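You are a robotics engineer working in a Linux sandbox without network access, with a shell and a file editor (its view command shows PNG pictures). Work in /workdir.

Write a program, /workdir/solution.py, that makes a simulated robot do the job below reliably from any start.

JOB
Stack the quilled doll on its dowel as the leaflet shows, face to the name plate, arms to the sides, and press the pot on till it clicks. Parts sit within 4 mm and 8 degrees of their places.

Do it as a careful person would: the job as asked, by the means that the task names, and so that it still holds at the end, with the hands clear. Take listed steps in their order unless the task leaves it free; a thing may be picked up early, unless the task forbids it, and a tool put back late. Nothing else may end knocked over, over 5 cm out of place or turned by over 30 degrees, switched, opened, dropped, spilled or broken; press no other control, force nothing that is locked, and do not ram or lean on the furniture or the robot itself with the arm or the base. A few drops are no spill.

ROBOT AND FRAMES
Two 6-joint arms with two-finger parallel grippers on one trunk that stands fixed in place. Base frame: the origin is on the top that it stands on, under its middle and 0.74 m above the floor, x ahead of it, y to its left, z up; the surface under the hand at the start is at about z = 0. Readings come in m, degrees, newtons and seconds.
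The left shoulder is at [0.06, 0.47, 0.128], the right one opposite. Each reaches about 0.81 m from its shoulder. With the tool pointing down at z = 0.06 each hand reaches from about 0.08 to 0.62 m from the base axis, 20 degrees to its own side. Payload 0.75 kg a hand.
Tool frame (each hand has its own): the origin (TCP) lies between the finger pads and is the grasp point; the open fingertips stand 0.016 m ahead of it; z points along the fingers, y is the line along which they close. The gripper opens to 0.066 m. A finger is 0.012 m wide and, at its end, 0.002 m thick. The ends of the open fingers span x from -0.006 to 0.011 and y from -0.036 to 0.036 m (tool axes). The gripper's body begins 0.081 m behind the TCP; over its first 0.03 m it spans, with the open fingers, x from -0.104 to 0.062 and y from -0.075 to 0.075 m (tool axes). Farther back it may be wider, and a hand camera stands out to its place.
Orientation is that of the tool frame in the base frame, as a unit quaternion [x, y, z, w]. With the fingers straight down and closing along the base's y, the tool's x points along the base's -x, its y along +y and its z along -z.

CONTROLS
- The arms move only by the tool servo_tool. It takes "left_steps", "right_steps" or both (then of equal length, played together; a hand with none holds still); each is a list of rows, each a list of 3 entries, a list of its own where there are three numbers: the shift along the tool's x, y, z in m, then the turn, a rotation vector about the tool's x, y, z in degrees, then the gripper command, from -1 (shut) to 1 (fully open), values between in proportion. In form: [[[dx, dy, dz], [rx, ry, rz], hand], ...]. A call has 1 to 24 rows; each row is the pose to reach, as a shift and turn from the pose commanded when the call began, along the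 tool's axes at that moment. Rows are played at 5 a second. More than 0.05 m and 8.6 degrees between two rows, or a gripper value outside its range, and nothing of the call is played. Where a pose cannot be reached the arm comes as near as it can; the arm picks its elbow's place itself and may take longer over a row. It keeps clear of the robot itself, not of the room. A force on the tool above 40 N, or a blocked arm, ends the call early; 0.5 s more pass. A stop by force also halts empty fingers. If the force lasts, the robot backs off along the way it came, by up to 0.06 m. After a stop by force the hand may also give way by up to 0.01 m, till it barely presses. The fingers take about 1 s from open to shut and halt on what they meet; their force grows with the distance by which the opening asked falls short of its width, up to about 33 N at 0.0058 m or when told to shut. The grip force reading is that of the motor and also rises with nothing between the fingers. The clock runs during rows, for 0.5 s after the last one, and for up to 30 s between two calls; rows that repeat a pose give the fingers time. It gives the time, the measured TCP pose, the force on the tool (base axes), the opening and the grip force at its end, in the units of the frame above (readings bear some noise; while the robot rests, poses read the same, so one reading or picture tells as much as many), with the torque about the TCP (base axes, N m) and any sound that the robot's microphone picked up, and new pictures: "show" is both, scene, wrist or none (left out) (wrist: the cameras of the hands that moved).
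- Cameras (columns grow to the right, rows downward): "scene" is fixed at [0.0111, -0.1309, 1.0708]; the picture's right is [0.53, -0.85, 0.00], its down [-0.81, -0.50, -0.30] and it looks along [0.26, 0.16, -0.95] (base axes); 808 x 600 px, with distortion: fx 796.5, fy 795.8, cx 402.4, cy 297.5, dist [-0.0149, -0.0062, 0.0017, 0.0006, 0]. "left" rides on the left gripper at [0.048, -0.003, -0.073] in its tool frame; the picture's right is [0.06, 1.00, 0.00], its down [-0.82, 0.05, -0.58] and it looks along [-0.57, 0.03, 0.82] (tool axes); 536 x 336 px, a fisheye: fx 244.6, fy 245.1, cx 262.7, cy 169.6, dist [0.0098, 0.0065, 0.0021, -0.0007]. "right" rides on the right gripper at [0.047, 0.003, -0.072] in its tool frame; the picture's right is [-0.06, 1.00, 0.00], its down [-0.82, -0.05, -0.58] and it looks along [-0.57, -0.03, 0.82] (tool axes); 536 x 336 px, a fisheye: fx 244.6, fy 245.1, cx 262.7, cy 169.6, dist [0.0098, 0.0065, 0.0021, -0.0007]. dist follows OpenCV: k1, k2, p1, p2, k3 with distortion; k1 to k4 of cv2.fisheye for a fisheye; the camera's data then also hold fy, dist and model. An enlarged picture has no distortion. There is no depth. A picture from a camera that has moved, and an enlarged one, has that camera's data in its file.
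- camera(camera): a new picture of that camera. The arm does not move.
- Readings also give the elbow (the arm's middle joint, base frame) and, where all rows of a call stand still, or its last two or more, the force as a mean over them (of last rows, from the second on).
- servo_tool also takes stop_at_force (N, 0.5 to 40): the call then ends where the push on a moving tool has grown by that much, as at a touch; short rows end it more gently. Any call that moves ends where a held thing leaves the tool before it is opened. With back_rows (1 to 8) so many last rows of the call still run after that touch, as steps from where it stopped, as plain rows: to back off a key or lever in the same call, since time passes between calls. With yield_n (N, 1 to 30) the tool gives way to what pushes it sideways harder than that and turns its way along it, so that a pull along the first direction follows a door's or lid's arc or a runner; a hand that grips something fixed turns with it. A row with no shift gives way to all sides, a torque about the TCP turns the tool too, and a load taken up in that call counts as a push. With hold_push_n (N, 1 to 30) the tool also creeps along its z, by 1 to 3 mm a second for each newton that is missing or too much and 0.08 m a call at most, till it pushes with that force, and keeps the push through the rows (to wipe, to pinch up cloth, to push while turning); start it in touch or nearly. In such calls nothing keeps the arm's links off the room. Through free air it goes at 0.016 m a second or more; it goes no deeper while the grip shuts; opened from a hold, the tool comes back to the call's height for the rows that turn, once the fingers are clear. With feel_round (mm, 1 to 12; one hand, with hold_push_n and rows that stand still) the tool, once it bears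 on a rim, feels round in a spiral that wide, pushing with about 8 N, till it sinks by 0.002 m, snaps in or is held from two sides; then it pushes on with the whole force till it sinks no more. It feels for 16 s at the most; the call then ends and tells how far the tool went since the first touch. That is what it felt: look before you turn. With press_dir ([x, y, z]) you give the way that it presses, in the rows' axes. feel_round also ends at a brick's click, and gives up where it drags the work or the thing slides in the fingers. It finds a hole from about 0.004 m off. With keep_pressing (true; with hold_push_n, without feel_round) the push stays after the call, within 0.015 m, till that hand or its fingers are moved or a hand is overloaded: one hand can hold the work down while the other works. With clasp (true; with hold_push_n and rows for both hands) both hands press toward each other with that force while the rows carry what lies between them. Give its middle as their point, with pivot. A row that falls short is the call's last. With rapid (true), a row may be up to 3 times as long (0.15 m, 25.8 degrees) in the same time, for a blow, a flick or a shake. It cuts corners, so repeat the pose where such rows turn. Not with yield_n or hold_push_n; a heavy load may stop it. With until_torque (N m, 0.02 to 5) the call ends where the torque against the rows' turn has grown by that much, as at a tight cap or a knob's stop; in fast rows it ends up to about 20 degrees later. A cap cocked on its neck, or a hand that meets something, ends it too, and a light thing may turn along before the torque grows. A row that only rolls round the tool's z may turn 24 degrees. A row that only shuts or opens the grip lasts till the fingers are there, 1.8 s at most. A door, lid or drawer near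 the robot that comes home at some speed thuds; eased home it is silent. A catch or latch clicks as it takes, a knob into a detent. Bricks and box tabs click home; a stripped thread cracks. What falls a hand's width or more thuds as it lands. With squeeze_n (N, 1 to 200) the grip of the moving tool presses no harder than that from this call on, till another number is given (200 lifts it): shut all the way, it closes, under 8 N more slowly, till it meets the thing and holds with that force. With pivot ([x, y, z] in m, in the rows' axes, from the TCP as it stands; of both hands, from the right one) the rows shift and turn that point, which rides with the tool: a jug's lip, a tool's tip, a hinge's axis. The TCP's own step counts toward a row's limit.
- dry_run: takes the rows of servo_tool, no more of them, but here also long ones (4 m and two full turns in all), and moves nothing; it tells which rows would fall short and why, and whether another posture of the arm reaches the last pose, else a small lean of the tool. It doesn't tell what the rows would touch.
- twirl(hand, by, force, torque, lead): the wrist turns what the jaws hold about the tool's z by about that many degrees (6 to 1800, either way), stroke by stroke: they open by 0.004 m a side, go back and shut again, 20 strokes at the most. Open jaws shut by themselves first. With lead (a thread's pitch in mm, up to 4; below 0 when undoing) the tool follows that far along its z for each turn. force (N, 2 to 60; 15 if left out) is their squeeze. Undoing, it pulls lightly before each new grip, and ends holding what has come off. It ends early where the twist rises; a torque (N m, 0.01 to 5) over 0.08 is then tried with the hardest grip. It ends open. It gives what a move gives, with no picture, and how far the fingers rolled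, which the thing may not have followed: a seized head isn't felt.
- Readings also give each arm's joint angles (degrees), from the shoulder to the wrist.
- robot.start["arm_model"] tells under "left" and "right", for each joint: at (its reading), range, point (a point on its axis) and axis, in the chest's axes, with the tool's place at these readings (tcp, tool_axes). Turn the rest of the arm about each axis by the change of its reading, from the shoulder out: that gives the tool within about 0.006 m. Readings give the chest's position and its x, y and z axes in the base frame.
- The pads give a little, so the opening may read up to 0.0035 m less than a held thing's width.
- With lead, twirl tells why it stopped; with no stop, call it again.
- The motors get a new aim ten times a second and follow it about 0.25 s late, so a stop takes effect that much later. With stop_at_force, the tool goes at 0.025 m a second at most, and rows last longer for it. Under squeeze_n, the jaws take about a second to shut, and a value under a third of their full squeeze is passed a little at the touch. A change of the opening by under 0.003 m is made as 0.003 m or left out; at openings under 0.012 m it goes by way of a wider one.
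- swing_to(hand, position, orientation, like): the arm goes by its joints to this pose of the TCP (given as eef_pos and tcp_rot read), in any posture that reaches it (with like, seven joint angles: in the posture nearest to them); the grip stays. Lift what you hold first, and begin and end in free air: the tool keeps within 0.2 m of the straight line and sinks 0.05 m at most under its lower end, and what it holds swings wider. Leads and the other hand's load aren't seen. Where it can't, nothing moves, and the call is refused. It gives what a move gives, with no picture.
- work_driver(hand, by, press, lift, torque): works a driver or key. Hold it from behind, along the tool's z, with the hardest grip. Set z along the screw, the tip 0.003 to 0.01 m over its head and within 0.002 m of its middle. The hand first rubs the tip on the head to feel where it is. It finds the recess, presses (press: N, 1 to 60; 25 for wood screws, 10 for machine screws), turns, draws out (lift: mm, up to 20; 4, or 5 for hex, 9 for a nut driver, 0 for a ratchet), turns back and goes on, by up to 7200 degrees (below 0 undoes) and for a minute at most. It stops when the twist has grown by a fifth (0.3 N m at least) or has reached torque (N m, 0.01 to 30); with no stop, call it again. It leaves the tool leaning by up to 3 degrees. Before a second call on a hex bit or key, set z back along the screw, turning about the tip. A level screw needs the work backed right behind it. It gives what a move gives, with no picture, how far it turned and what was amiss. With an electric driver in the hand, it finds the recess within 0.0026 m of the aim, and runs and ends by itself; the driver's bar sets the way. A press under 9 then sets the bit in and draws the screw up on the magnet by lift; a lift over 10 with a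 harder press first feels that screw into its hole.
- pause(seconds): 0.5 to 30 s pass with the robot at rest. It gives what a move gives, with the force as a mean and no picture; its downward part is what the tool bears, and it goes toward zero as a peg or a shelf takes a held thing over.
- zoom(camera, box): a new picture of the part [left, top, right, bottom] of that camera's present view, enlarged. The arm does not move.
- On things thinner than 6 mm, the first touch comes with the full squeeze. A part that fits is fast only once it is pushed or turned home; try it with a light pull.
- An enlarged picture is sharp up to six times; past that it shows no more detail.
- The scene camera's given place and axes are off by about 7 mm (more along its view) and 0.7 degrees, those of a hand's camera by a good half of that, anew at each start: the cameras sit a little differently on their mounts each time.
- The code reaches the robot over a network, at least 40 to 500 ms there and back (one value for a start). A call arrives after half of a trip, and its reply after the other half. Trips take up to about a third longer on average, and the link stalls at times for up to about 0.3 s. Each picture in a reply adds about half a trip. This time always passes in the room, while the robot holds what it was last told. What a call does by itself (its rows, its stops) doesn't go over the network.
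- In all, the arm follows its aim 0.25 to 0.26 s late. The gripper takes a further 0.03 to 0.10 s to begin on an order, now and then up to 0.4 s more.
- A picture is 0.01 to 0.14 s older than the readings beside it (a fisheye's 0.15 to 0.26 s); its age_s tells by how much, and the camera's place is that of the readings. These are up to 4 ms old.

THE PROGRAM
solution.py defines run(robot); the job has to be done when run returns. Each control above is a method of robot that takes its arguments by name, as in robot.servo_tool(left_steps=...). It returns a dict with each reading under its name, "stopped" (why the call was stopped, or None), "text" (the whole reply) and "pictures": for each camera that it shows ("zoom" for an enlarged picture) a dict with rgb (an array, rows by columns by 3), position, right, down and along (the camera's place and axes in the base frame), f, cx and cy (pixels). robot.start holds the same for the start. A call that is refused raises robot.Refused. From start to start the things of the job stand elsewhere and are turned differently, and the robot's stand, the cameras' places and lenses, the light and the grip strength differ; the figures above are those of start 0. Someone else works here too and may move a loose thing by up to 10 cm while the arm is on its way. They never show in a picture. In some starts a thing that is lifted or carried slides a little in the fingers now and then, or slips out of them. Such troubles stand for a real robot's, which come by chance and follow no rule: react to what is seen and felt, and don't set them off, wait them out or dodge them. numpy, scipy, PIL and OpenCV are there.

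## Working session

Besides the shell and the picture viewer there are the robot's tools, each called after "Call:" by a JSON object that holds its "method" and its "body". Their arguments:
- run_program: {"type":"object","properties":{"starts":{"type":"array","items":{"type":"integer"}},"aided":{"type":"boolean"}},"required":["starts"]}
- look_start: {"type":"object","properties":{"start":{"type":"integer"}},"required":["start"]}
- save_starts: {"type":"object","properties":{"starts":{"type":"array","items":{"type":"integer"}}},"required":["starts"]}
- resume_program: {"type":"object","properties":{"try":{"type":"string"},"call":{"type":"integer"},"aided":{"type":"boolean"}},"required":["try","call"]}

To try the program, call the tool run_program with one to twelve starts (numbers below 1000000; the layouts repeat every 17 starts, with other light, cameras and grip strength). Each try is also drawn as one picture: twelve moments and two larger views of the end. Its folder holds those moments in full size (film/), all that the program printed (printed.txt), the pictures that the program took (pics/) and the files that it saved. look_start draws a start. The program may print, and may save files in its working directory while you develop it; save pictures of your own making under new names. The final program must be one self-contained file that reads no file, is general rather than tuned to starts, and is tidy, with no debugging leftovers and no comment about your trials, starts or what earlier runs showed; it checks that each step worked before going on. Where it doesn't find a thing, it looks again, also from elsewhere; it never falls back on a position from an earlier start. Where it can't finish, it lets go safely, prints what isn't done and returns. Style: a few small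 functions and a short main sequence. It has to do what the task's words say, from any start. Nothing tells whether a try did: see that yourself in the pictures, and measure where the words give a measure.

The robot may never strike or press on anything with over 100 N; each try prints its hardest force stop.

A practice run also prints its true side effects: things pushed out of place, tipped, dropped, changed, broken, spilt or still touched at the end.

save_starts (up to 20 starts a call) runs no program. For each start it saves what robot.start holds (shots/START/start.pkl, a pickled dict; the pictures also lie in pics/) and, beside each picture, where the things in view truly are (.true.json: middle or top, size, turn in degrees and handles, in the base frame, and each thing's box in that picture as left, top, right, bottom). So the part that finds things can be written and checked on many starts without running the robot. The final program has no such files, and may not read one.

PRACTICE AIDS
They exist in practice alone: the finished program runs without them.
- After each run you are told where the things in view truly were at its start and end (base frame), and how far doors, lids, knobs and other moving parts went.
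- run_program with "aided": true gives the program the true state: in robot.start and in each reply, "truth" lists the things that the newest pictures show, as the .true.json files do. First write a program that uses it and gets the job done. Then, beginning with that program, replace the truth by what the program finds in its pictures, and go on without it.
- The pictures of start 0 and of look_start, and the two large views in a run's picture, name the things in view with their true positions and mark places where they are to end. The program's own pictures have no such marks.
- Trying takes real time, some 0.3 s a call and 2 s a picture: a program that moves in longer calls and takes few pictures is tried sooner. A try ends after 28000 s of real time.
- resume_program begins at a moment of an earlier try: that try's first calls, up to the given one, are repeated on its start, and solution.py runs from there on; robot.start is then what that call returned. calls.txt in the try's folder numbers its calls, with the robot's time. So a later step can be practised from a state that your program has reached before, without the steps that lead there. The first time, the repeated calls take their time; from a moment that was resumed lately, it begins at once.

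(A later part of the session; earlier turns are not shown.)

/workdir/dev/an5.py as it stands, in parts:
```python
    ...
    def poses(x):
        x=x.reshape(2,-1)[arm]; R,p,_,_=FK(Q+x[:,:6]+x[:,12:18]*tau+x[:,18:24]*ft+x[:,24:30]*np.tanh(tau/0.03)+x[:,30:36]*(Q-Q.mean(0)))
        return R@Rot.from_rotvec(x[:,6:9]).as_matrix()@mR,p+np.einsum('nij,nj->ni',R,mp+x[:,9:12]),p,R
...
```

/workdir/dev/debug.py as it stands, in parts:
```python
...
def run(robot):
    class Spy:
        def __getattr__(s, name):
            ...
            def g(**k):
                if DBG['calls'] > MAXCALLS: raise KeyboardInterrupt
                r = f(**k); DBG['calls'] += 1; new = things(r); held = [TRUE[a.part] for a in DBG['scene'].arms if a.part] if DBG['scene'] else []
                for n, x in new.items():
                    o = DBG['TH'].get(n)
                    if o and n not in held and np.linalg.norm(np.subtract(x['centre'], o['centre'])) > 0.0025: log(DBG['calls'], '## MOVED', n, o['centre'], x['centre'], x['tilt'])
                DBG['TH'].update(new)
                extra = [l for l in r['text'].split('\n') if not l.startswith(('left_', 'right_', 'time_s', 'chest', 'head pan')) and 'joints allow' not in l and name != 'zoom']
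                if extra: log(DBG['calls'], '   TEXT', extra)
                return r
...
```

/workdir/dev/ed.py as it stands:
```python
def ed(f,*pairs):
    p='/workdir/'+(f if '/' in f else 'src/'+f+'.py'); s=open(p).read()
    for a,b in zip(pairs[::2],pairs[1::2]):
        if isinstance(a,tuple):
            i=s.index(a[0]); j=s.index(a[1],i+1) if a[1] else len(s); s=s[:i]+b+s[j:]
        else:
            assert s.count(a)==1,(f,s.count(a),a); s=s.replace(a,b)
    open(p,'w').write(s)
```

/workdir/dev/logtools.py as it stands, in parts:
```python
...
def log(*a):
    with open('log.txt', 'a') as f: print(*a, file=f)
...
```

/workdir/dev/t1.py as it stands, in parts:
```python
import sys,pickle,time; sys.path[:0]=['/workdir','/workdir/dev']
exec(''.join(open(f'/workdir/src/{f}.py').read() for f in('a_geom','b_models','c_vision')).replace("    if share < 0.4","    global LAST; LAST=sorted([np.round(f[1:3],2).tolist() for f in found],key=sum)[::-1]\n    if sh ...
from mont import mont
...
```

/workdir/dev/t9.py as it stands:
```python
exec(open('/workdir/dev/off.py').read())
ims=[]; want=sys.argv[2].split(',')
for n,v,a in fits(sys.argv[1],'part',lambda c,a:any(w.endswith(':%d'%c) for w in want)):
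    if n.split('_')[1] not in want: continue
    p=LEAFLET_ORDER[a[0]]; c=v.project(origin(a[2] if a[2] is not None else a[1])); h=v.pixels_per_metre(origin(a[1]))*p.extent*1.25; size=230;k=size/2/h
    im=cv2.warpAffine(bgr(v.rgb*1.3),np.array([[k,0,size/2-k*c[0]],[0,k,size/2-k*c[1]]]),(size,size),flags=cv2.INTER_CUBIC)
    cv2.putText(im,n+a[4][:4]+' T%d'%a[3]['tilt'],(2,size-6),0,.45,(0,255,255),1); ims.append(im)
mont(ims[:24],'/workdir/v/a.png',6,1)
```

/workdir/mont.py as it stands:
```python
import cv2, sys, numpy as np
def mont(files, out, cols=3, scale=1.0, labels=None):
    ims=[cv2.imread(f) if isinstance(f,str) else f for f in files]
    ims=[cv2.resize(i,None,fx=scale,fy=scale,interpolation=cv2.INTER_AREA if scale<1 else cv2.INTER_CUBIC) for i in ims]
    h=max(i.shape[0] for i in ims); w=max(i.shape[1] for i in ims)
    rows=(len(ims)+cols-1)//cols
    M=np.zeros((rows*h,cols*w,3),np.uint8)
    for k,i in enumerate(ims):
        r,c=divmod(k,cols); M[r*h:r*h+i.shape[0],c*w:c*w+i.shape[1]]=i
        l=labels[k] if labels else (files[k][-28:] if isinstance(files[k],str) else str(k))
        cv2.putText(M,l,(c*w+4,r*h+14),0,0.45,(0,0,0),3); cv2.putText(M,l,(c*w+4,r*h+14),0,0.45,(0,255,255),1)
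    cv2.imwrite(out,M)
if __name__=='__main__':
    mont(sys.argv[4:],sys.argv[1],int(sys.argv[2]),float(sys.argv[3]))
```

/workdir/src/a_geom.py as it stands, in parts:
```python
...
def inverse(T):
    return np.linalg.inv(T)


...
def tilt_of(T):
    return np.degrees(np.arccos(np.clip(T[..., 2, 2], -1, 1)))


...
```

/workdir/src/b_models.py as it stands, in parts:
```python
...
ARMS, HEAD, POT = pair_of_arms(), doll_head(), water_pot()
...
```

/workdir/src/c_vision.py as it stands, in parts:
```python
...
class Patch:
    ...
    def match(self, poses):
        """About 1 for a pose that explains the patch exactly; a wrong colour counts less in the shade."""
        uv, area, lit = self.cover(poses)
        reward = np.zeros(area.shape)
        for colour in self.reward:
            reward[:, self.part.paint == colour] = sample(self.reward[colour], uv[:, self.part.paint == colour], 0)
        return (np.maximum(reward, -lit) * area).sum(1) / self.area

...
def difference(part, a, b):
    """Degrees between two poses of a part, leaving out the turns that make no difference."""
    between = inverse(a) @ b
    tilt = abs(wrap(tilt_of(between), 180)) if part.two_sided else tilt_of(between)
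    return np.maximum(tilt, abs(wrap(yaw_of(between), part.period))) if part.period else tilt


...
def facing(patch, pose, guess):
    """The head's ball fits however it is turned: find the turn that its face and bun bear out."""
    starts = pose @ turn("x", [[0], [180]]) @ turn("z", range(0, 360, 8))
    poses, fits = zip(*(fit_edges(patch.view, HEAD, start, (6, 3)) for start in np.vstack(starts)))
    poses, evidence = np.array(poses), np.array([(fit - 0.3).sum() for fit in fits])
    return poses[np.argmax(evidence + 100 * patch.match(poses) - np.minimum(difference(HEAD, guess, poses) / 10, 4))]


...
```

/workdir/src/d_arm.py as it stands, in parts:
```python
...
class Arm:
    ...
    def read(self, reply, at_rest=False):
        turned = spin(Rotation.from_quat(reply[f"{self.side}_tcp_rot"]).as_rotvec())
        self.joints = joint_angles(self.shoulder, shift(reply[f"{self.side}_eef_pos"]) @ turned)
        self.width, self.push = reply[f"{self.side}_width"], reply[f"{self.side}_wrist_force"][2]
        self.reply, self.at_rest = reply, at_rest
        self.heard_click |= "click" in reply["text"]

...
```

```bash
cd /workdir && cat > /tmp/p.py <<'EOF'
exec(open('/workdir/dev/ed.py').read())
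ed('c_vision','''    return poses[np.argmax(evidence + 100 * patch.match(poses) - np.minimum(difference(HEAD, guess, poses) / 10, 4))]''',
'''    surprise = np.minimum(difference(HEAD, guess, poses) / 10, 4) + tilt_of(inverse(guess) @ poses) / 20
    return poses[np.argmax(evidence + 100 * patch.match(poses) - surprise)]''')
EOF
python /tmp/p.py; cat > seg.sh <<'EOF'
#!/bin/sh
# seg.sh RUN from to [exclude regex] [width]: log lines between two call numbers
awk -v a=$2 -v b=$3 '$1+0>0{c=$1+0} c>=a&&c<=b' /workdir/runs/$1/log.txt | grep -vE "${4:- line }" | cut -c1-${5:-150}
EOF
chmod +x seg.sh; ./seg.sh 017_start0 612 862 ' line |hold \['
```

```text
615   measure_hold (188.6 -39.0 214.2) t0.3 y179.9 share 0.67 fit [1.57] [192 -40 212] t0 y-180
616   stand (250.0 -73.7 2.9) t0.0 y-179.6 tilt 0.3 share 0.80 [250 -75  90] t0 y-180
620   measure_hold (250.1 -74.3 209.1) t0.1 y-153.2 share 0.70 fit [1.52] [253 -75 206] t0 y-180
627   measure_hold (250.5 -74.2 185.2) t1.3 y178.1 share 0.72 fit [1.58] [253 -77 182] t0 y151
634   is_seated (250.3 -74.3 149.0) t1.5 y152.5 share 0.63 fit [1.4] [253 -77 145] t0 y152
!! NOT SEATED head ([0.4, -0.6, 1.1], 27.9) t=1923
638   stand (250.2 -73.4 2.3) t0.0 y-179.7 tilt 0.2 share 0.83 [250 -75  90] t0 y-180
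639   is_seated (249.3 -73.0 149.0) t0.9 y152.5 share 0.54 fit [1.3] [253 -77 145] t0 y152
!! NOT SEATED head ([-1.0, 0.4, 1.7], 27.8) t=1936
691 map leaflet (453.5 79.5 0.0) t0.0 y-0.0 stand (250.0 -70.5 0.0) t0.0 y-177.0 {'hair': [[479, -139], [590, -144]], 'white': [[415, -130], [631, -14
694   examine (291.1 -258.7 21.4) t0.6 y0.0 share 0.58 fit [1.47] [ 290 -260   24] t0 y-180
698   examine (416.3 -130.6 6.1) t0.3 y0.0 share 0.85 fit [1.75] [ 415 -132    5] t0 y82
702 !! locate the head is not in view [0.69]
704 !! locate the head is not in view [0.35]
705 !! locate the head is not in view [0.38]
706 !! locate the head is not in view [0.98]
710 !! locate the head is not in view [0.47]
712 !! locate the head is not in view [-0.26]
713 !! locate the head is not in view [0.61]
714 !! locate the head is not in view [0.47]
714 !! examine the head cannot be found 
718   stand (248.7 -74.0 2.5) t0.0 y-179.7 tilt 0.2 share 0.78 [250 -75  90] t0 y-180
723 !! locate the head is not in view [0.33]
725 !! locate the head is not in view [0.57]
726 !! locate the head is not in view [0.64]
727 !! locate the head is not in view [0.37]
731 !! locate the head is not in view [0.45]
733 !! locate the head is not in view [-0.38]
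734 !! locate the head is not in view [0.6]
735 !! locate the head is not in view [0.53]
735 !! examine the head cannot be found 
741   stand (251.8 -71.2 2.8) t0.0 y-179.9 tilt 0.8 share 0.80 [250 -75  90] t0 y-180
742   is_seated (251.3 -71.0 149.2) t2.5 y151.9 share 0.54 fit [1.39] [253 -77 145] t0 y152
!! NOT SEATED head ([-0.4, 0.2, 1.3], 28.2) t=2271
746   examine (250.6 -75.9 148.3) t1.8 y153.4 share 0.51 fit [1.34] [253 -77 145] t0 y152
746 PLAN head pick 0.04 right tilt 14 heading -30 [ 57.  12.  90.  14.  74. 114.]
749   approach (249.9 -74.2 149.1) t0.9 y152.3 share 0.58 fit [1.43] [253 -77 145] t0 y152
756    TEXT ['stopped in row 3 (right hand): the held thing left the tool; the commanded pose is now the measured one']
757 ## MOVED doll stand [0.25, -0.076, 0.09] [0.248, -0.079, 0.096] 2
757 ## MOVED skirt coil56 [0.25, -0.076, 0.029] [0.246, -0.081, 0.036] 2
757 ## MOVED skirt coil51 [0.25, -0.076, 0.039] [0.246, -0.08, 0.045] 2
757 ## MOVED skirt coil46 [0.25, -0.076, 0.049] [0.247, -0.08, 0.055] 2
757 ## MOVED skirt coil41 [0.25, -0.076, 0.059] [0.247, -0.08, 0.065] 2
757 ## MOVED skirt coil36 [0.25, -0.076, 0.069] [0.247, -0.08, 0.075] 2
757 ## MOVED skirt coil31 [0.25, -0.076, 0.078] [0.247, -0.08, 0.085] 2
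757 ## MOVED belt coil [0.25, -0.075, 0.088] [0.248, -0.079, 0.095] 2
757 ## MOVED bodice coil [0.25, -0.076, 0.103] [0.248, -0.079, 0.11] 2
757 ## MOVED pair of arms [0.25, -0.076, 0.131] [0.249, -0.079, 0.137] 2
757 ## MOVED necklace coil [0.25, -0.076, 0.128] [0.249, -0.079, 0.134] 2
758 ## MOVED doll stand [0.248, -0.079, 0.096] [0.248, -0.075, 0.107] 2
758 ## MOVED skirt coil56 [0.246, -0.081, 0.036] [0.246, -0.076, 0.047] 2
758 ## MOVED skirt coil51 [0.246, -0.08, 0.045] [0.246, -0.076, 0.057] 2
758 ## MOVED skirt coil46 [0.247, -0.08, 0.055] [0.247, -0.075, 0.067] 2
758 ## MOVED skirt coil41 [0.247, -0.08, 0.065] [0.247, -0.075, 0.076] 2
758 ## MOVED skirt coil36 [0.247, -0.08, 0.075] [0.247, -0.076, 0.086] 2
758 ## MOVED skirt coil31 [0.247, -0.08, 0.085] [0.247, -0.075, 0.096] 2
758 ## MOVED belt coil [0.248, -0.079, 0.095] [0.248, -0.075, 0.106] 2
758 ## MOVED bodice coil [0.248, -0.079, 0.11] [0.248, -0.075, 0.121] 2
758 ## MOVED pair of arms [0.249, -0.079, 0.137] [0.249, -0.075, 0.149] 2
758 ## MOVED necklace coil [0.249, -0.079, 0.134] [0.249, -0.075, 0.146] 2
759 ## MOVED doll stand [0.248, -0.075, 0.107] [0.247, -0.076, 0.129] 2
759 ## MOVED skirt coil56 [0.246, -0.076, 0.047] [0.246, -0.076, 0.068] 2
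759 ## MOVED skirt coil51 [0.246, -0.076, 0.057] [0.246, -0.076, 0.078] 2
759 ## MOVED skirt coil46 [0.247, -0.075, 0.067] [0.246, -0.076, 0.088] 2
759 ## MOVED skirt coil41 [0.247, -0.075, 0.076] [0.247, -0.076, 0.098] 2
759 ## MOVED skirt coil36 [0.247, -0.076, 0.086] [0.246, -0.076, 0.108] 2
759 ## MOVED skirt coil31 [0.247, -0.075, 0.096] [0.247, -0.076, 0.118] 2
759 ## MOVED belt coil [0.248, -0.075, 0.106] [0.247, -0.076, 0.128] 2
759 ## MOVED bodice coil [0.248, -0.075, 0.121] [0.247, -0.076, 0.143] 2
759 ## MOVED pair of arms [0.249, -0.075, 0.149] [0.248, -0.076, 0.17] 2
759 ## MOVED necklace coil [0.249, -0.075, 0.146] [0.248, -0.076, 0.167] 2
761 !! locate the head is not in view [0.72]
762 ## MOVED doll stand [0.247, -0.076, 0.13] [0.374, -0.047, 0.091] 1
762 ## MOVED skirt coil56 [0.246, -0.076, 0.069] [0.374, -0.046, 0.03] 1
762 ## MOVED skirt coil51 [0.246, -0.076, 0.079] [0.374, -0.046, 0.04] 1
762 ## MOVED skirt coil46 [0.247, -0.076, 0.089] [0.375, -0.046, 0.05] 1
762 ## MOVED skirt coil41 [0.247, -0.076, 0.099] [0.375, -0.047, 0.06] 1
762 ## MOVED skirt coil36 [0.247, -0.076, 0.108] [0.374, -0.047, 0.07] 1
762 ## MOVED skirt coil31 [0.247, -0.076, 0.118] [0.374, -0.047, 0.08] 1
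762 ## MOVED belt coil [0.247, -0.076, 0.128] [0.374, -0.047, 0.09] 1
762 ## MOVED bodice coil [0.247, -0.076, 0.143] [0.374, -0.047, 0.104] 1
762 ## MOVED pair of arms [0.248, -0.076, 0.171] [0.374, -0.047, 0.132] 1
762 ## MOVED necklace coil [0.248, -0.076, 0.168] [0.374, -0.047, 0.129] 2
762    TEXT ['stops so far: 1, the hardest at 43 N', 'stopped in row 15 (right hand): the force on the tool passed its limit at 43 N (the readings are
762 !! travel the right arm stopped in row 15 (right hand): the force on the tool passed its limit at 43 N (the readings are from after the stop); the
763 ## MOVED doll stand [0.374, -0.047, 0.091] [0.379, -0.049, 0.111] 5
763 ## MOVED skirt coil56 [0.374, -0.046, 0.03] [0.384, -0.047, 0.051] 5
763 ## MOVED skirt coil51 [0.374, -0.046, 0.04] [0.383, -0.047, 0.061] 5
763 ## MOVED skirt coil46 [0.375, -0.046, 0.05] [0.383, -0.047, 0.071] 5
763 ## MOVED skirt coil41 [0.375, -0.047, 0.06] [0.382, -0.048, 0.08] 5
763 ## MOVED skirt coil36 [0.374, -0.047, 0.07] [0.381, -0.048, 0.09] 5
763 ## MOVED skirt coil31 [0.374, -0.047, 0.08] [0.38, -0.048, 0.1] 5
763 ## MOVED belt coil [0.374, -0.047, 0.09] [0.38, -0.048, 0.11] 5
763 ## MOVED bodice coil [0.374, -0.047, 0.104] [0.378, -0.049, 0.125] 5
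763 ## MOVED pair of arms [0.374, -0.047, 0.132] [0.376, -0.05, 0.152] 5
763 ## MOVED necklace coil [0.374, -0.047, 0.129] [0.377, -0.05, 0.149] 5
763    TEXT ['stops so far: 1, the hardest at 43 N']
764    TEXT ['stops so far: 1, the hardest at 43 N']
765 !! locate the head is not in view [0.65]
766 ## MOVED doll stand [0.379, -0.049, 0.111] [0.366, -0.065, 0.09] 0
766 ## MOVED skirt coil56 [0.383, -0.047, 0.051] [0.366, -0.066, 0.029] 0
766 ## MOVED skirt coil51 [0.382, -0.047, 0.061] [0.366, -0.065, 0.039] 0
766 ## MOVED skirt coil46 [0.382, -0.047, 0.071] [0.366, -0.065, 0.049] 0
766 ## MOVED skirt coil41 [0.382, -0.048, 0.08] [0.366, -0.065, 0.059] 0
766 ## MOVED skirt coil36 [0.38, -0.048, 0.09] [0.365, -0.065, 0.069] 0
766 ## MOVED skirt coil31 [0.38, -0.049, 0.1] [0.365, -0.065, 0.078] 0
766 ## MOVED belt coil [0.379, -0.049, 0.11] [0.365, -0.065, 0.088] 0
766 ## MOVED bodice coil [0.378, -0.049, 0.125] [0.365, -0.065, 0.103] 0
766 ## MOVED pair of arms [0.376, -0.05, 0.152] [0.365, -0.065, 0.131] 0
766 ## MOVED necklace coil [0.377, -0.05, 0.149] [0.365, -0.065, 0.128] 0
766    TEXT ['stops so far: 1, the hardest at 43 N', 'stopped in row 6 (right hand): the held thing left the tool; the commanded pose is now the measu
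766 !! travel the right arm stopped in row 6 (right hand): the held thing left the tool; the commanded pose is now the measured one 
767    TEXT ['stops so far: 1, the hardest at 43 N']
768    TEXT ['stops so far: 1, the hardest at 43 N']
769    TEXT ['stops so far: 1, the hardest at 43 N']
770 !! sight_stand the stand is not where it was 
771    TEXT ['stops so far: 1, the hardest at 43 N']
772    TEXT ['stops so far: 1, the hardest at 43 N']
773    TEXT ['stops so far: 1, the hardest at 43 N']
775 !! sight_stand the stand is not where it was 
776    TEXT ['stops so far: 1, the hardest at 43 N']
777    TEXT ['stops so far: 1, the hardest at 43 N']
778    TEXT ['stops so far: 1, the hardest at 43 N']
779    TEXT ['stops so far: 1, the hardest at 43 N']
781 !! sight_stand the stand is not where it was 
782    TEXT ['stops so far: 1, the hardest at 43 N']
783    TEXT ['stops so far: 1, the hardest at 43 N']
784    TEXT ['stops so far: 1, the hardest at 43 N']
785    TEXT ['stops so far: 1, the hardest at 43 N']
787   stand (367.1 -61.0 1.4) t0.0 y163.9 tilt 0.6 share 0.67 [366 -65  90] t0 y164
788   is_seated (366.8 -59.8 147.1) t0.8 y108.4 share 0.54 fit [1.39] [367 -69 145] t0 y109
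!! NOT SEATED head ([-0.2, 1.2, 0.7], 55.5) t=2640
789    TEXT ['stops so far: 1, the hardest at 43 N']
790    TEXT ['stops so far: 1, the hardest at 43 N']
791    TEXT ['stops so far: 1, the hardest at 43 N']
792   examine (366.5 -65.1 148.3) t1.0 y108.7 share 0.54 fit [1.43] [367 -69 145] t0 y109
792 PLAN head pick 0.06 right tilt 28 heading -30 [ 47.  14.  90.  19.  54. 143.]
793    TEXT ['stops so far: 1, the hardest at 43 N']
794    TEXT ['stops so far: 1, the hardest at 43 N']
795   approach (366.2 -63.9 149.4) t0.2 y110.5 share 0.59 fit [1.45] [367 -69 145] t0 y109
796    TEXT ['stops so far: 1, the hardest at 43 N']
797    TEXT ['stops so far: 1, the hardest at 43 N']
798    TEXT ['stops so far: 1, the hardest at 43 N']
799    TEXT ['stops so far: 1, the hardest at 43 N']
800    TEXT ['stops so far: 1, the hardest at 43 N']
801    TEXT ['stops so far: 1, the hardest at 43 N']
802    TEXT ['stops so far: 1, the hardest at 43 N']
803    TEXT ['stops so far: 1, the hardest at 43 N']
804    TEXT ['stops so far: 1, the hardest at 43 N']
805   measure_hold (364.1 -62.3 201.9) t0.4 y110.3 share 0.71 fit [1.6] [364 -67 199] t0 y109
807    TEXT ['stops so far: 1, the hardest at 43 N']
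808    TEXT ['stops so far: 1, the hardest at 43 N']
809   measure_hold (376.1 -125.0 214.8) t1.4 y164.0 share 0.71 fit [1.61] [ 379 -128  212] t1 y163
810   stand (366.4 -64.4 3.1) t0.0 y164.1 tilt 0.3 share 0.83 [366 -65  90] t0 y164
811    TEXT ['stops so far: 1, the hardest at 43 N']
812    TEXT ['stops so far: 1, the hardest at 43 N']
813    TEXT ['stops so far: 1, the hardest at 43 N']
814   measure_hold (367.1 -63.6 209.6) t0.2 y164.4 share 0.70 fit [1.6] [370 -66 206] t0 y163
815    TEXT ['stops so far: 1, the hardest at 43 N']
816    TEXT ['stops so far: 1, the hardest at 43 N']
817    TEXT ['stops so far: 1, the hardest at 43 N']
818    TEXT ['stops so far: 1, the hardest at 43 N']
819    TEXT ['stops so far: 1, the hardest at 43 N']
820    TEXT ['stops so far: 1, the hardest at 43 N']
821   measure_hold (366.0 -64.6 185.1) t0.1 y164.1 share 0.70 fit [1.58] [369 -67 182] t0 y163
822    TEXT ['stops so far: 1, the hardest at 43 N']
823    TEXT ['stops so far: 1, the hardest at 43 N']
824    TEXT ['stops so far: 1, the hardest at 43 N']
825    TEXT ['stops so far: 1, the hardest at 43 N']
826    TEXT ['stops so far: 1, the hardest at 43 N']
827    TEXT ['stops so far: 1, the hardest at 43 N']
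828   is_seated (365.8 -64.4 149.3) t0.9 y162.5 share 0.60 fit [1.45] [369 -67 145] t0 y162
  SEATED head ([-0.6, 0.0, 1.2], 1.6) t=2815
828 STATE 11
828 PLAN head pad pick 0.79 right tilt 42 heading 110 [26. 34. 94. 52. 60. 70.]
829    TEXT ['stops so far: 1, the hardest at 43 N']
830    TEXT ['stops so far: 1, the hardest at 43 N']
831   approach (415.8 -130.3 5.5) t5.2 y-0.2 share 0.77 fit [1.66] [ 415 -132    5] t0 y82
832    TEXT ['stops so far: 1, the hardest at 43 N']
833    TEXT ['stops so far: 1, the hardest at 43 N']
834    TEXT ['stops so far: 1, the hardest at 43 N']
835    TEXT ['stops so far: 1, the hardest at 43 N']
836    TEXT ['stops so far: 1, the hardest at 43 N']
837    TEXT ['stops so far: 1, the hardest at 43 N']
838    TEXT ['stops so far: 1, the hardest at 43 N']
839    TEXT ['stops so far: 1, the hardest at 43 N']
840   measure_hold (414.2 -132.0 38.5) t7.2 y0.1 share 0.63 fit [1.52] [ 413 -134   39] t1 y83
842    TEXT ['stops so far: 1, the hardest at 43 N']
843    TEXT ['stops so far: 1, the hardest at 43 N']
844   measure_hold (362.2 -136.3 210.2) t7.6 y-6.5 share 0.78 fit [1.68] [ 361 -137  209] t7 y76
845   stand (366.3 -65.4 3.0) t0.0 y164.0 tilt 0.4 share 0.78 [366 -66  90] t0 y164
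846    TEXT ['stops so far: 1, the hardest at 43 N']
847    TEXT ['stops so far: 1, the hardest at 43 N']
848    TEXT ['stops so far: 1, the hardest at 43 N']
849   measure_hold (365.3 -64.0 199.7) t0.4 y-6.5 share 0.77 fit [1.67] [364 -65 198] t1 y76
850    TEXT ['stops so far: 1, the hardest at 43 N']
851    TEXT ['stops so far: 1, the hardest at 43 N']
852    TEXT ['stops so far: 1, the hardest at 43 N']
853    TEXT ['stops so far: 1, the hardest at 43 N']
854    TEXT ['stops so far: 1, the hardest at 43 N']
855    TEXT ['stops so far: 1, the hardest at 43 N']
856   measure_hold (366.1 -65.3 178.3) t0.6 y-6.7 share 0.76 fit [1.66] [365 -66 176] t1 y76
857    TEXT ['stops so far: 1, the hardest at 43 N']
858    TEXT ['stops so far: 1, the hardest at 43 N']
859    TEXT ['stops so far: 1, the hardest at 43 N']
860    TEXT ['stops so far: 1, the hardest at 43 N']
861    TEXT ['stops so far: 1, the hardest at 43 N']
862   is_seated (366.4 -64.8 164.3) t0.1 y164.0 share 0.77 fit [1.66] [365 -66 163] t0 y76
  SEATED head pad ([0.0, 0.6, -1.2], 0.1) t=2921
862 STATE 12
862 PLAN pot pick 0.04 right tilt 21 heading -90 [ 51.  15. 114. -13.  69. -29.]
```

```bash
cd /workdir && sed -i "s/'chest', 'head pan'))/'chest', 'head pan', 'stops so far'))/" dev/debug.py; sed -i "s/| grep -vE/| grep -vE \"TEXT ..stops so far[^']*'.\$\" | grep -vE/" seg.sh; ./seg.sh 017_start0 750 757 'MOVED'; echo; for r in 1 9 6 16 12; do echo == $r; awk '/STATE 12/{exit} 1' runs/017_start$r/log.txt | grep -E '!!|MOVED' | awk '$1!=p{print} {p=$1}' | cut -c1-120; done
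```

```text
751      line z177.9 err [2.1 1.  2.2] F [0.6, 1.0, 3.7] 0.0412
752      line z177.9 err [ 0.1  0.3 -0.1] F [5.1, 4.6, 2.6] 0.0412
753      line z157.9 err [-0.4  0.4 -1.8] F [1.6, 1.7, 4.0] 0.0412
754      line z157.9 err [-1.4 -0.3  0.3] F [-6.7, -7.8, -2.7] 0.0412
756    TEXT ['stopped in row 3 (right hand): the held thing left the tool; the commanded pose is now the measured one']
756 !! line the right arm stopped in row 3 (right hand): the held thing left the tool; the commanded pose is now the measured one 
757      line z190.0 err [ 0.3 -2.1 -5.3] F [-7.6, -10.0, -12.5] 0.0054

== 1
102 !! locate the pair of arms is not in view [0.71]
104 !! locate the pair of arms is not in view [0.71]
179 ## MOVED skirt coil56 [0.201, -0.077, 0.034] [0.201, -0.077, 0.029] 0
223 ## MOVED skirt coil51 [0.201, -0.077, 0.056] [0.2, -0.077, 0.039] 0
264 ## MOVED skirt coil46 [0.2, -0.077, 0.064] [0.2, -0.077, 0.049] 0
305 ## MOVED skirt coil41 [0.2, -0.079, 0.102] [0.2, -0.079, 0.059] 0
343 ## MOVED skirt coil36 [0.201, -0.081, 0.095] [0.201, -0.08, 0.069] 0
382 ## MOVED skirt coil31 [0.201, -0.082, 0.093] [0.201, -0.081, 0.079] 0
420 ## MOVED belt coil [0.201, -0.081, 0.101] [0.201, -0.081, 0.089] 0
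584 !! thread_on the head pad needs another grip 
602 !! locate the head pad is not in view [0.46]
!! NOT SEATED head pad ([-95.5, -35.8, -155.5], 3.6) t=1733
634 ## MOVED head pad coil [0.201, -0.082, 0.166] [0.201, -0.082, 0.163] 0
== 9
94 !! locate the head is not in view [1.09]
96 !! locate the head is not in view [-0.08]
97 !! locate the head is not in view [0.29]
105 !! locate the pair of arms is not in view [0.74]
107 !! locate the pair of arms is not in view [0.73]
176 ## MOVED skirt coil56 [0.191, -0.006, 0.096] [0.192, -0.005, 0.029] 0
219 ## MOVED skirt coil51 [0.192, -0.008, 0.043] [0.192, -0.007, 0.039] 0
257 ## MOVED skirt coil46 [0.193, -0.009, 0.078] [0.192, -0.008, 0.049] 0
297 ## MOVED skirt coil41 [0.192, -0.009, 0.101] [0.193, -0.009, 0.059] 0
335 ## MOVED skirt coil36 [0.192, -0.01, 0.097] [0.192, -0.01, 0.069] 0
374 ## MOVED skirt coil31 [0.192, -0.012, 0.094] [0.192, -0.011, 0.079] 0
412 ## MOVED belt coil [0.193, -0.013, 0.102] [0.193, -0.013, 0.089] 0
449 ## MOVED bodice coil [0.193, -0.014, 0.107] [0.193, -0.013, 0.104] 0
489 ## MOVED pair of arms [0.192, -0.013, 0.134] [0.193, -0.013, 0.131] 0
505 !! thread_on the necklace needs another grip 
516 ## MOVED necklace coil [0.31, -0.037, 0.008] [0.311, -0.037, 0.005] 0
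523 !! locate the necklace is not in view [0.84]
!! NOT SEATED necklace ([117.5, -23.1, -121.4], 1.8) t=1725
617 !! locate the head pad is not in view [1.01]
622 !! locate the head pad is not in view [0.85]
635 !! locate the head pad is not in view [0.51]
!! NOT SEATED head pad ([116.8, -21.9, -154.1], 1.0) t=2202
== 6
69 ## MOVED doll stand [0.125, -0.011, 0.09] [0.172, -0.041, 0.09] 0
139 !! sight_stand the stand is not where it was 
205 ## MOVED skirt coil56 [0.172, -0.042, 0.095] [0.172, -0.042, 0.029] 0
242 ## MOVED skirt coil51 [0.172, -0.043, 0.103] [0.173, -0.042, 0.039] 0
322 ## MOVED skirt coil41 [0.172, -0.045, 0.1] [0.173, -0.045, 0.059] 0
361 ## MOVED skirt coil36 [0.172, -0.046, 0.095] [0.172, -0.045, 0.069] 0
401 ## MOVED skirt coil31 [0.172, -0.047, 0.094] [0.173, -0.046, 0.079] 0
406 !! locate the pink skirt coil is not in view [0.99]
!! NOT SEATED pink skirt coil ([-0.0, 0.3, 13.2], 0.2) t=1275
445 ## MOVED belt coil [0.172, -0.046, 0.102] [0.172, -0.046, 0.089] 0
491 !! locate the pair of arms is not in view [0.85]
496 !! locate the pair of arms is not in view [0.8]
!! NOT SEATED pair of arms ([-16.4, -217.7, -94.8], 42.8) t=1596
499 !! locate the pair of arms is not in view [0.83]
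500 !! examine the pair of arms cannot be found 
505 !! locate the pair of arms is not in view [0.95]
!! NOT SEATED pair of arms ([-16.9, -217.4, -93.3], 42.9) t=1624
622 !! sight_stand the stand is not where it was 
623 !! sight_stand the stand is not where it was 
629 !! thread_on the pair of arms needs another grip 
649 !! locate the pair of arms is not in view [0.81]
!! NOT SEATED pair of arms ([225.8, -125.9, -112.8], 28.7) t=2134
736 !! thread_on the head needs another grip 
753 !! locate the head is not in view [0.62]
!! NOT SEATED head ([194.9, -106.2, -124.8], 157.2) t=2538
780 !! sight_stand the stand is not where it was 
781 !! sight_stand the stand is not where it was 
788 !! thread_on the head needs another grip 
808 !! locate the head is not in view [0.47]
!! NOT SEATED head ([201.6, -134.7, -131.7], 21.0) t=2745
899 !! sight_stand the stand is not where it was 
900 !! sight_stand the stand is not where it was 
907 !! thread_on the head needs another grip 
!! NOT SEATED head ([109.8, -8.0, -131.3], 96.8) t=3137
== 16
114 ## MOVED pair of arms [0.474, -0.277, 0.022] [0.476, -0.28, 0.022] 35
117 ## MOVED pair of arms [0.476, -0.279, 0.022] [0.474, -0.277, 0.022] 28
214 ## MOVED skirt coil51 [0.291, -0.072, 0.043] [0.291, -0.072, 0.039] 0
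254 ## MOVED skirt coil46 [0.291, -0.072, 0.075] [0.291, -0.073, 0.049] 0
295 ## MOVED skirt coil41 [0.29, -0.073, 0.074] [0.291, -0.072, 0.059] 0
302 ## MOVED skirt coil36 [0.36, 0.232, 0.005] [0.378, 0.241, 0.005] 0
303 ## MOVED skirt coil36 [0.378, 0.241, 0.005] [0.445, 0.277, 0.005] 0
304 !! locate the purple skirt coil is not in view [0.61]
309 !! locate the purple skirt coil is not in view [0.14]
!! NOT SEATED purple skirt coil ([69.3, 302.6, -66.0], 0.0) t=752
312 !! locate the purple skirt coil is not in view [0.61]
313 !! examine the purple skirt coil cannot be found 
320 !! locate the purple skirt coil is not in view [0.17]
!! NOT SEATED purple skirt coil ([70.6, 306.5, -65.3], 0.0) t=792
451 ## MOVED skirt coil36 [0.291, -0.073, 0.096] [0.291, -0.073, 0.069] 0
490 ## MOVED skirt coil31 [0.291, -0.073, 0.089] [0.291, -0.073, 0.079] 0
532 ## MOVED belt coil [0.291, -0.072, 0.102] [0.291, -0.073, 0.089] 0
570 ## MOVED bodice coil [0.291, -0.072, 0.108] [0.291, -0.073, 0.104] 0
579 !! locate the pair of arms is not in view [0.92]
584 !! locate the pair of arms is not in view [0.8]
!! NOT SEATED pair of arms ([29.3, -261.8, -96.3], 89.3) t=1644
587 !! locate the pair of arms is not in view [0.82]
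656 ## MOVED necklace coil [0.291, -0.072, 0.131] [0.291, -0.072, 0.128] 0
723 ## MOVED head pad coil [0.291, -0.073, 0.166] [0.291, -0.072, 0.163] 0
== 12
104 !! locate the bodice is not in view [1.36, 1.29]
181 ## MOVED skirt coil56 [0.187, -0.045, 0.034] [0.187, -0.045, 0.029] 0
224 ## MOVED skirt coil51 [0.187, -0.045, 0.057] [0.187, -0.045, 0.039] 0
271 ## MOVED skirt coil46 [0.187, -0.045, 0.092] [0.187, -0.045, 0.049] 0
359 ## MOVED skirt coil36 [0.187, -0.046, 0.096] [0.187, -0.045, 0.069] 0
401 ## MOVED skirt coil31 [0.186, -0.045, 0.094] [0.187, -0.045, 0.079] 0
442 ## MOVED belt coil [0.187, -0.043, 0.103] [0.187, -0.044, 0.089] 0
451 !! locate the bodice is not in view [1.22, 1.51]
457 !! locate the bodice is not in view [0.68]
!! NOT SEATED bodice ([148.8, -273.4, -88.1], 66.2) t=1255
461 !! locate the bodice is not in view [1.31, 1.34]
463 !! locate the bodice is not in view [1.31, 1.51]
464 !! locate the bodice is not in view [0.7]
465 !! locate the bodice is not in view [0.7]
471 !! locate the bodice is not in view [0.53]
!! NOT SEATED bodice ([149.4, -273.1, -87.3], 66.2) t=1309
544 !! locate the bodice is not in view [1.34, 1.37]
546 !! locate the bodice is not in view [1.25, 1.35]
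663 ## MOVED necklace coil [0.187, -0.045, 0.131] [0.187, -0.044, 0.128] 0
701 ## MOVED doll head [0.191, -0.044, 0.149] [0.191, -0.044, 0.145] 0
717 !! thread_on the head pad needs another grip 
734 !! locate the head pad is not in view [0.54]
!! NOT SEATED head pad ([121.0, -12.4, -158.4], 0.5) t=2184
765 ## MOVED head pad coil [0.187, -0.044, 0.167] [0.187, -0.044, 0.163] 0
```

```bash
cd /workdir && ./seg.sh 017_start1 570 585;echo; ./seg.sh 017_start9 494 505; echo; ./seg.sh 017_start9 603 622; echo; ./seg.sh 017_start6 610 629; echo; ./seg.sh 017_start6 766 788; python mont.py v/a.png 6 0.43 runs/017_start9/o_061[47]*.jpg runs/017_start9/o_0622*.jpg runs/017_start6/o_0406*.jpg runs/017_start6/o_062[23]*.jpg runs/017_start6/o_078[01]*.jpg runs/017_start6/o_0899*.jpg runs/017_start6/o_0*examine_pair*.jpg runs/017_start16/o_01*examine_pair*.jpg runs/017_start12/o_01*bodice*.jpg runs/017_start12/o_046[13]*.jpg
```

```text
571   is_seated (194.8 -85.0 146.6) t1.1 y178.9 share 0.58 fit [1.38] [206 -82 145] t0 y179
  SEATED head ([-0.3, 0.1, 0.7], 1.1) t=1652
571 STATE 11
571 PLAN head pad pick 0.82 right tilt 0 heading -90 [ 61.  43.  63.   1.  71. -30.]
575   approach (316.4 -2.9 3.8) t0.5 y-0.0 share 0.77 fit [1.66] [325   0   5] t0 y-151
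584   measure_hold (315.9 -1.6 39.2) t2.1 y0.2 share 0.78 fit [1.37] [324   1  40] t2 y-151
      hold [ 0.7 -0.1 11.2] axis [ 0.2 -0.2] w 0.0221 15.4
584 !! thread_on the head pad needs another grip 

494   is_seated (190.6 -6.8 117.2) t1.5 y-178.6 share 0.69 fit [1.48] [192 -13 131] t0 y-179
  SEATED pair of arms ([-1.4, 0.5, -0.8], 1.5) t=1625
494 STATE 9
494 PLAN necklace pick 0.77 right tilt 0 heading -110 [ 63.  15. 110.  -5.  56.  -6.]
498   approach (239.4 -136.1 11.5) t1.0 y0.0 share 0.75 fit [1.66] [ 239 -143   13] t0 y67
505   measure_hold (240.5 -135.2 51.2) t2.5 y-0.1 share 0.82 fit [1.71] [ 239 -142   53] t2 y64
      hold [ 0.9 -0.1 11.6] axis [-0.1 -1.5] w 0.0163 15.2
505 !! thread_on the necklace needs another grip 

604   approach (215.2 -297.5 12.2) t1.0 y0.0 share 0.75 fit [1.65] [ 213 -304   13] t0 y169
612   measure_hold (217.1 -296.8 52.8) t1.7 y0.2 share 0.77 fit [1.37] [ 214 -303   54] t1 y169
      hold [ 1.3 -0.1 12.5] axis [-0.2 -0.7] w 0.022 14.3
617 !! locate the head pad is not in view [1.01]
622 !! locate the head pad is not in view [0.85]

613   measure_hold (175.9 -44.1 183.7) t1.0 y174.5 share 0.76 fit [1.65] [178 -42 196] t1 y-6
      hold [ 0.3 -0.2 13. ] axis [31.2  0.8] w 0.0256 14.0
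!! MISSED TIP
621   measure_hold (201.3 -95.0 205.4) t1.7 y175.4 share 0.76 fit [1.66] [203 -93 218] t2 y-5
      hold [ 0.2 -0.2 13. ] axis [31.1  0.8] w 0.0256 14.2
622 !! sight_stand the stand is not where it was 
623 !! sight_stand the stand is not where it was 
629   stand (168.9 -47.6 1.2) t0.0 y172.5 tilt 0.3 share 0.89 [172 -46  90] t0 y173
629 !! thread_on the pair of arms needs another grip 

774   measure_hold (368.7 -147.3 51.5) t0.5 y-30.4 share 0.57 fit [1.46] [ 369 -144   52] t0 y-31
      hold [ 1.9  0.2 11.1] axis [ 6.3 -1.3] w 0.027 14.2
779   measure_hold (174.9 -21.6 219.4) t0.6 y172.5 share 0.57 fit [1.46] [180 -19 218] t1 y172
      hold [ 1.9  0.2 10.9] axis [ 6.8 -1.1] w 0.027 14.5
780 !! sight_stand the stand is not where it was 
781 !! sight_stand the stand is not where it was 
788   stand (168.9 -47.9 0.1) t0.0 y172.5 tilt 0.3 share 0.85 [172 -46  90] t0 y173
788 !! thread_on the head needs another grip [ WARN:0@0.034] global loadsave.cpp:275 findDecoder imread_('runs/017_start16/o_01*examine_pair*.jpg'): can't open/read file: check file path/integrity
Traceback (most recent call last):
  File "/workdir/mont.py", line 14, in <module>
    mont(sys.argv[4:],sys.argv[1],int(sys.argv[2]),float(sys.argv[3]))
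    ~~~~^^^^^^^^^^^^^^^^^^^^^^^^^^^^^^^^^^^^^^^^^^^^^^^^^^^^^^^^^^^^^^
  File "/workdir/mont.py", line 4, in mont
    ims=[cv2.resize(i,None,fx=scale,fy=scale,interpolation=cv2.INTER_AREA if scale<1 else cv2.INTER_CUBIC) for i in ims]
         ~~~~~~~~~~^^^^^^^^^^^^^^^^^^^^^^^^^^^^^^^^^^^^^^^^^^^^^^^^^^^^^^^^^^^^^^^^^^^^^^^^^^^^^^^^^^^^^^^
cv2.error: OpenCV(4.12.0) /io/opencv/modules/imgproc/src/resize.cpp:4208: error: (-215:Assertion failed) !ssize.empty() in function 'resize'
```

View /workdir/v/a.png

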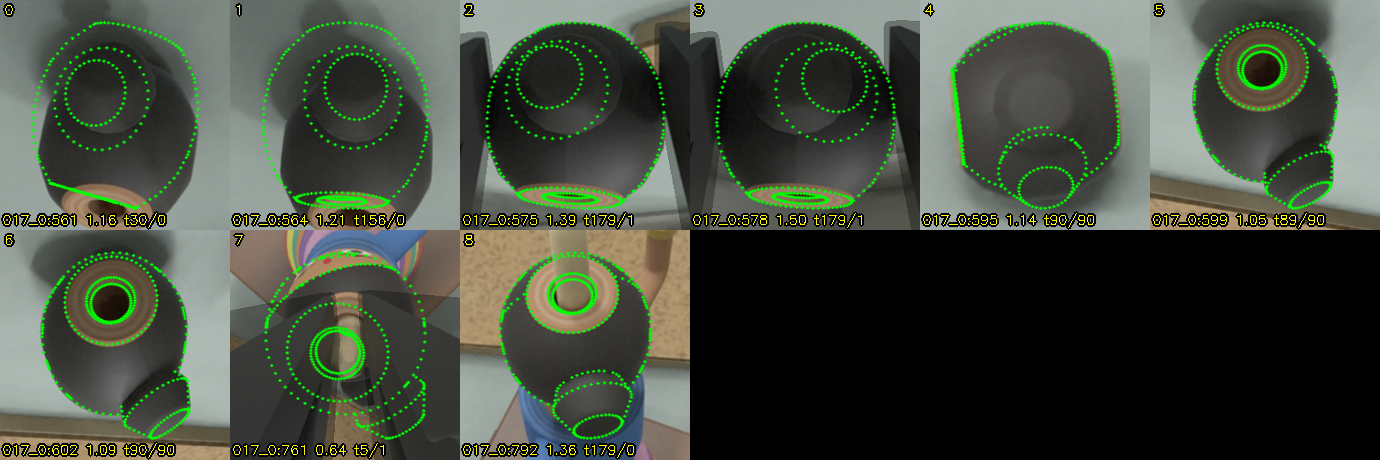

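```bash
cd /workdir && python mont.py v/a.png 6 0.43 runs/017_start9/o_0617*.jpg runs/017_start9/o_0622*.jpg runs/017_start6/o_0406*.jpg runs/017_start6/o_062[23]*.jpg runs/017_start6/o_078[01]*.jpg runs/017_start6/o_0899*.jpg $(ls runs/017_start6/o_0*examine_pair*.jpg | head -1) $(ls runs/017_start16/o_0*examine_pair*.jpg | head -1) runs/017_start12/o_01*bodice*.jpg runs/017_start12/o_046[13]*.jpg; ./seg.sh 017_start6 606 613 xx; ./seg.sh 017_start16 108 118; ./seg.sh 017_start12 84 108 xx 600
```

```text
606      line z204.6 err [ 0.5  0.2 -1. ] F [2.6, 10.3, 2.1] 0.0256
607      line z200.6 err [ 0.4 -1.5 -0.3] F [6.2, 8.4, 1.4] 0.0256
608      line z200.6 err [-0.5  0.7  1.5] F [-2.1, -8.4, -2.5] 0.0256
609      line z197.3 err [-0.7  0.4  0.7] F [2.5, 4.3, 3.3] 0.0256
610      line z192.4 err [-1.5  1.8  3.5] F [-0.5, 2.6, 10.2] 0.0256
611      line z187.6 err [-1.   3.3  8. ] F [1.3, 2.4, 13.0] 0.0256
613   measure_hold (175.9 -44.1 183.7) t1.0 y174.5 share 0.76 fit [1.65] [178 -42 196] t1 y-6
      hold [ 0.3 -0.2 13. ] axis [31.2  0.8] w 0.0256 14.0
!! MISSED TIP
109   examine (209.8 160.4 5.7) t0.4 y0.0 share 0.70 fit [1.57] [208 160   5] t0 y-28
112   examine (362.6 232.1 4.8) t0.4 y0.0 share 0.80 fit [1.7] [360 232   5] t0 y-154
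114 ## MOVED pair of arms [0.474, -0.277, 0.022] [0.476, -0.28, 0.022] 35
116   examine (431.7 -114.3 5.8) t0.2 y0.0 share 0.83 fit [1.73] [ 429 -114    5] t0 y84
117 ## MOVED pair of arms [0.476, -0.279, 0.022] [0.474, -0.277, 0.022] 28
84 map leaflet (396.5 109.5 0.0) t0.0 y-0.0 stand (187.0 -42.0 0.0) t0.0 y177.0 {'red': [[65, 167]], 'yellow': [[133, 65]], 'teal': [[262, 313]], 'orange': [[68, 275], [238, -220]], 'purple': [[308, -72]], 'pink': [[304, 115]], 'green': [[208, -168]], 'blue': [[343, -316], [331, -135]], 'gold': [[128, -352], [152, 62], [142, 83]], 'hair': [[352, -4], [322, -123], [538, -112]], 'white': [[440, -163]], 'clay': [[239, -214]]}
87   examine (238.3 -211.9 21.4) t0.2 y-0.0 share 0.57 fit [1.46] [ 240 -210   24] t0 y-180
90   examine (441.9 -163.2 4.9) t0.1 y0.0 share 0.78 fit [1.68] [ 443 -158    5] t0 y-174
94   examine (354.9 -6.3 15.2) t1.3 y-8.0 share 0.63 fit [1.41] [350  -1  13] t0 y-6
98   examine (125.9 -353.4 5.2) t0.1 y0.0 share 0.88 fit [1.77] [ 129 -353    5] t0 y-147
101   examine (342.6 -316.4 11.1) t26.3 y53.4 share 0.68 fit [1.54] [ 345 -318   22] t27 y54
104 !! locate the bodice is not in view [1.36, 1.29]
106   examine (336.7 -318.6 21.9) t66.2 y34.6 share 0.48 fit [1.32, 1.1] [ 329 -130   18] t0 y-173
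```

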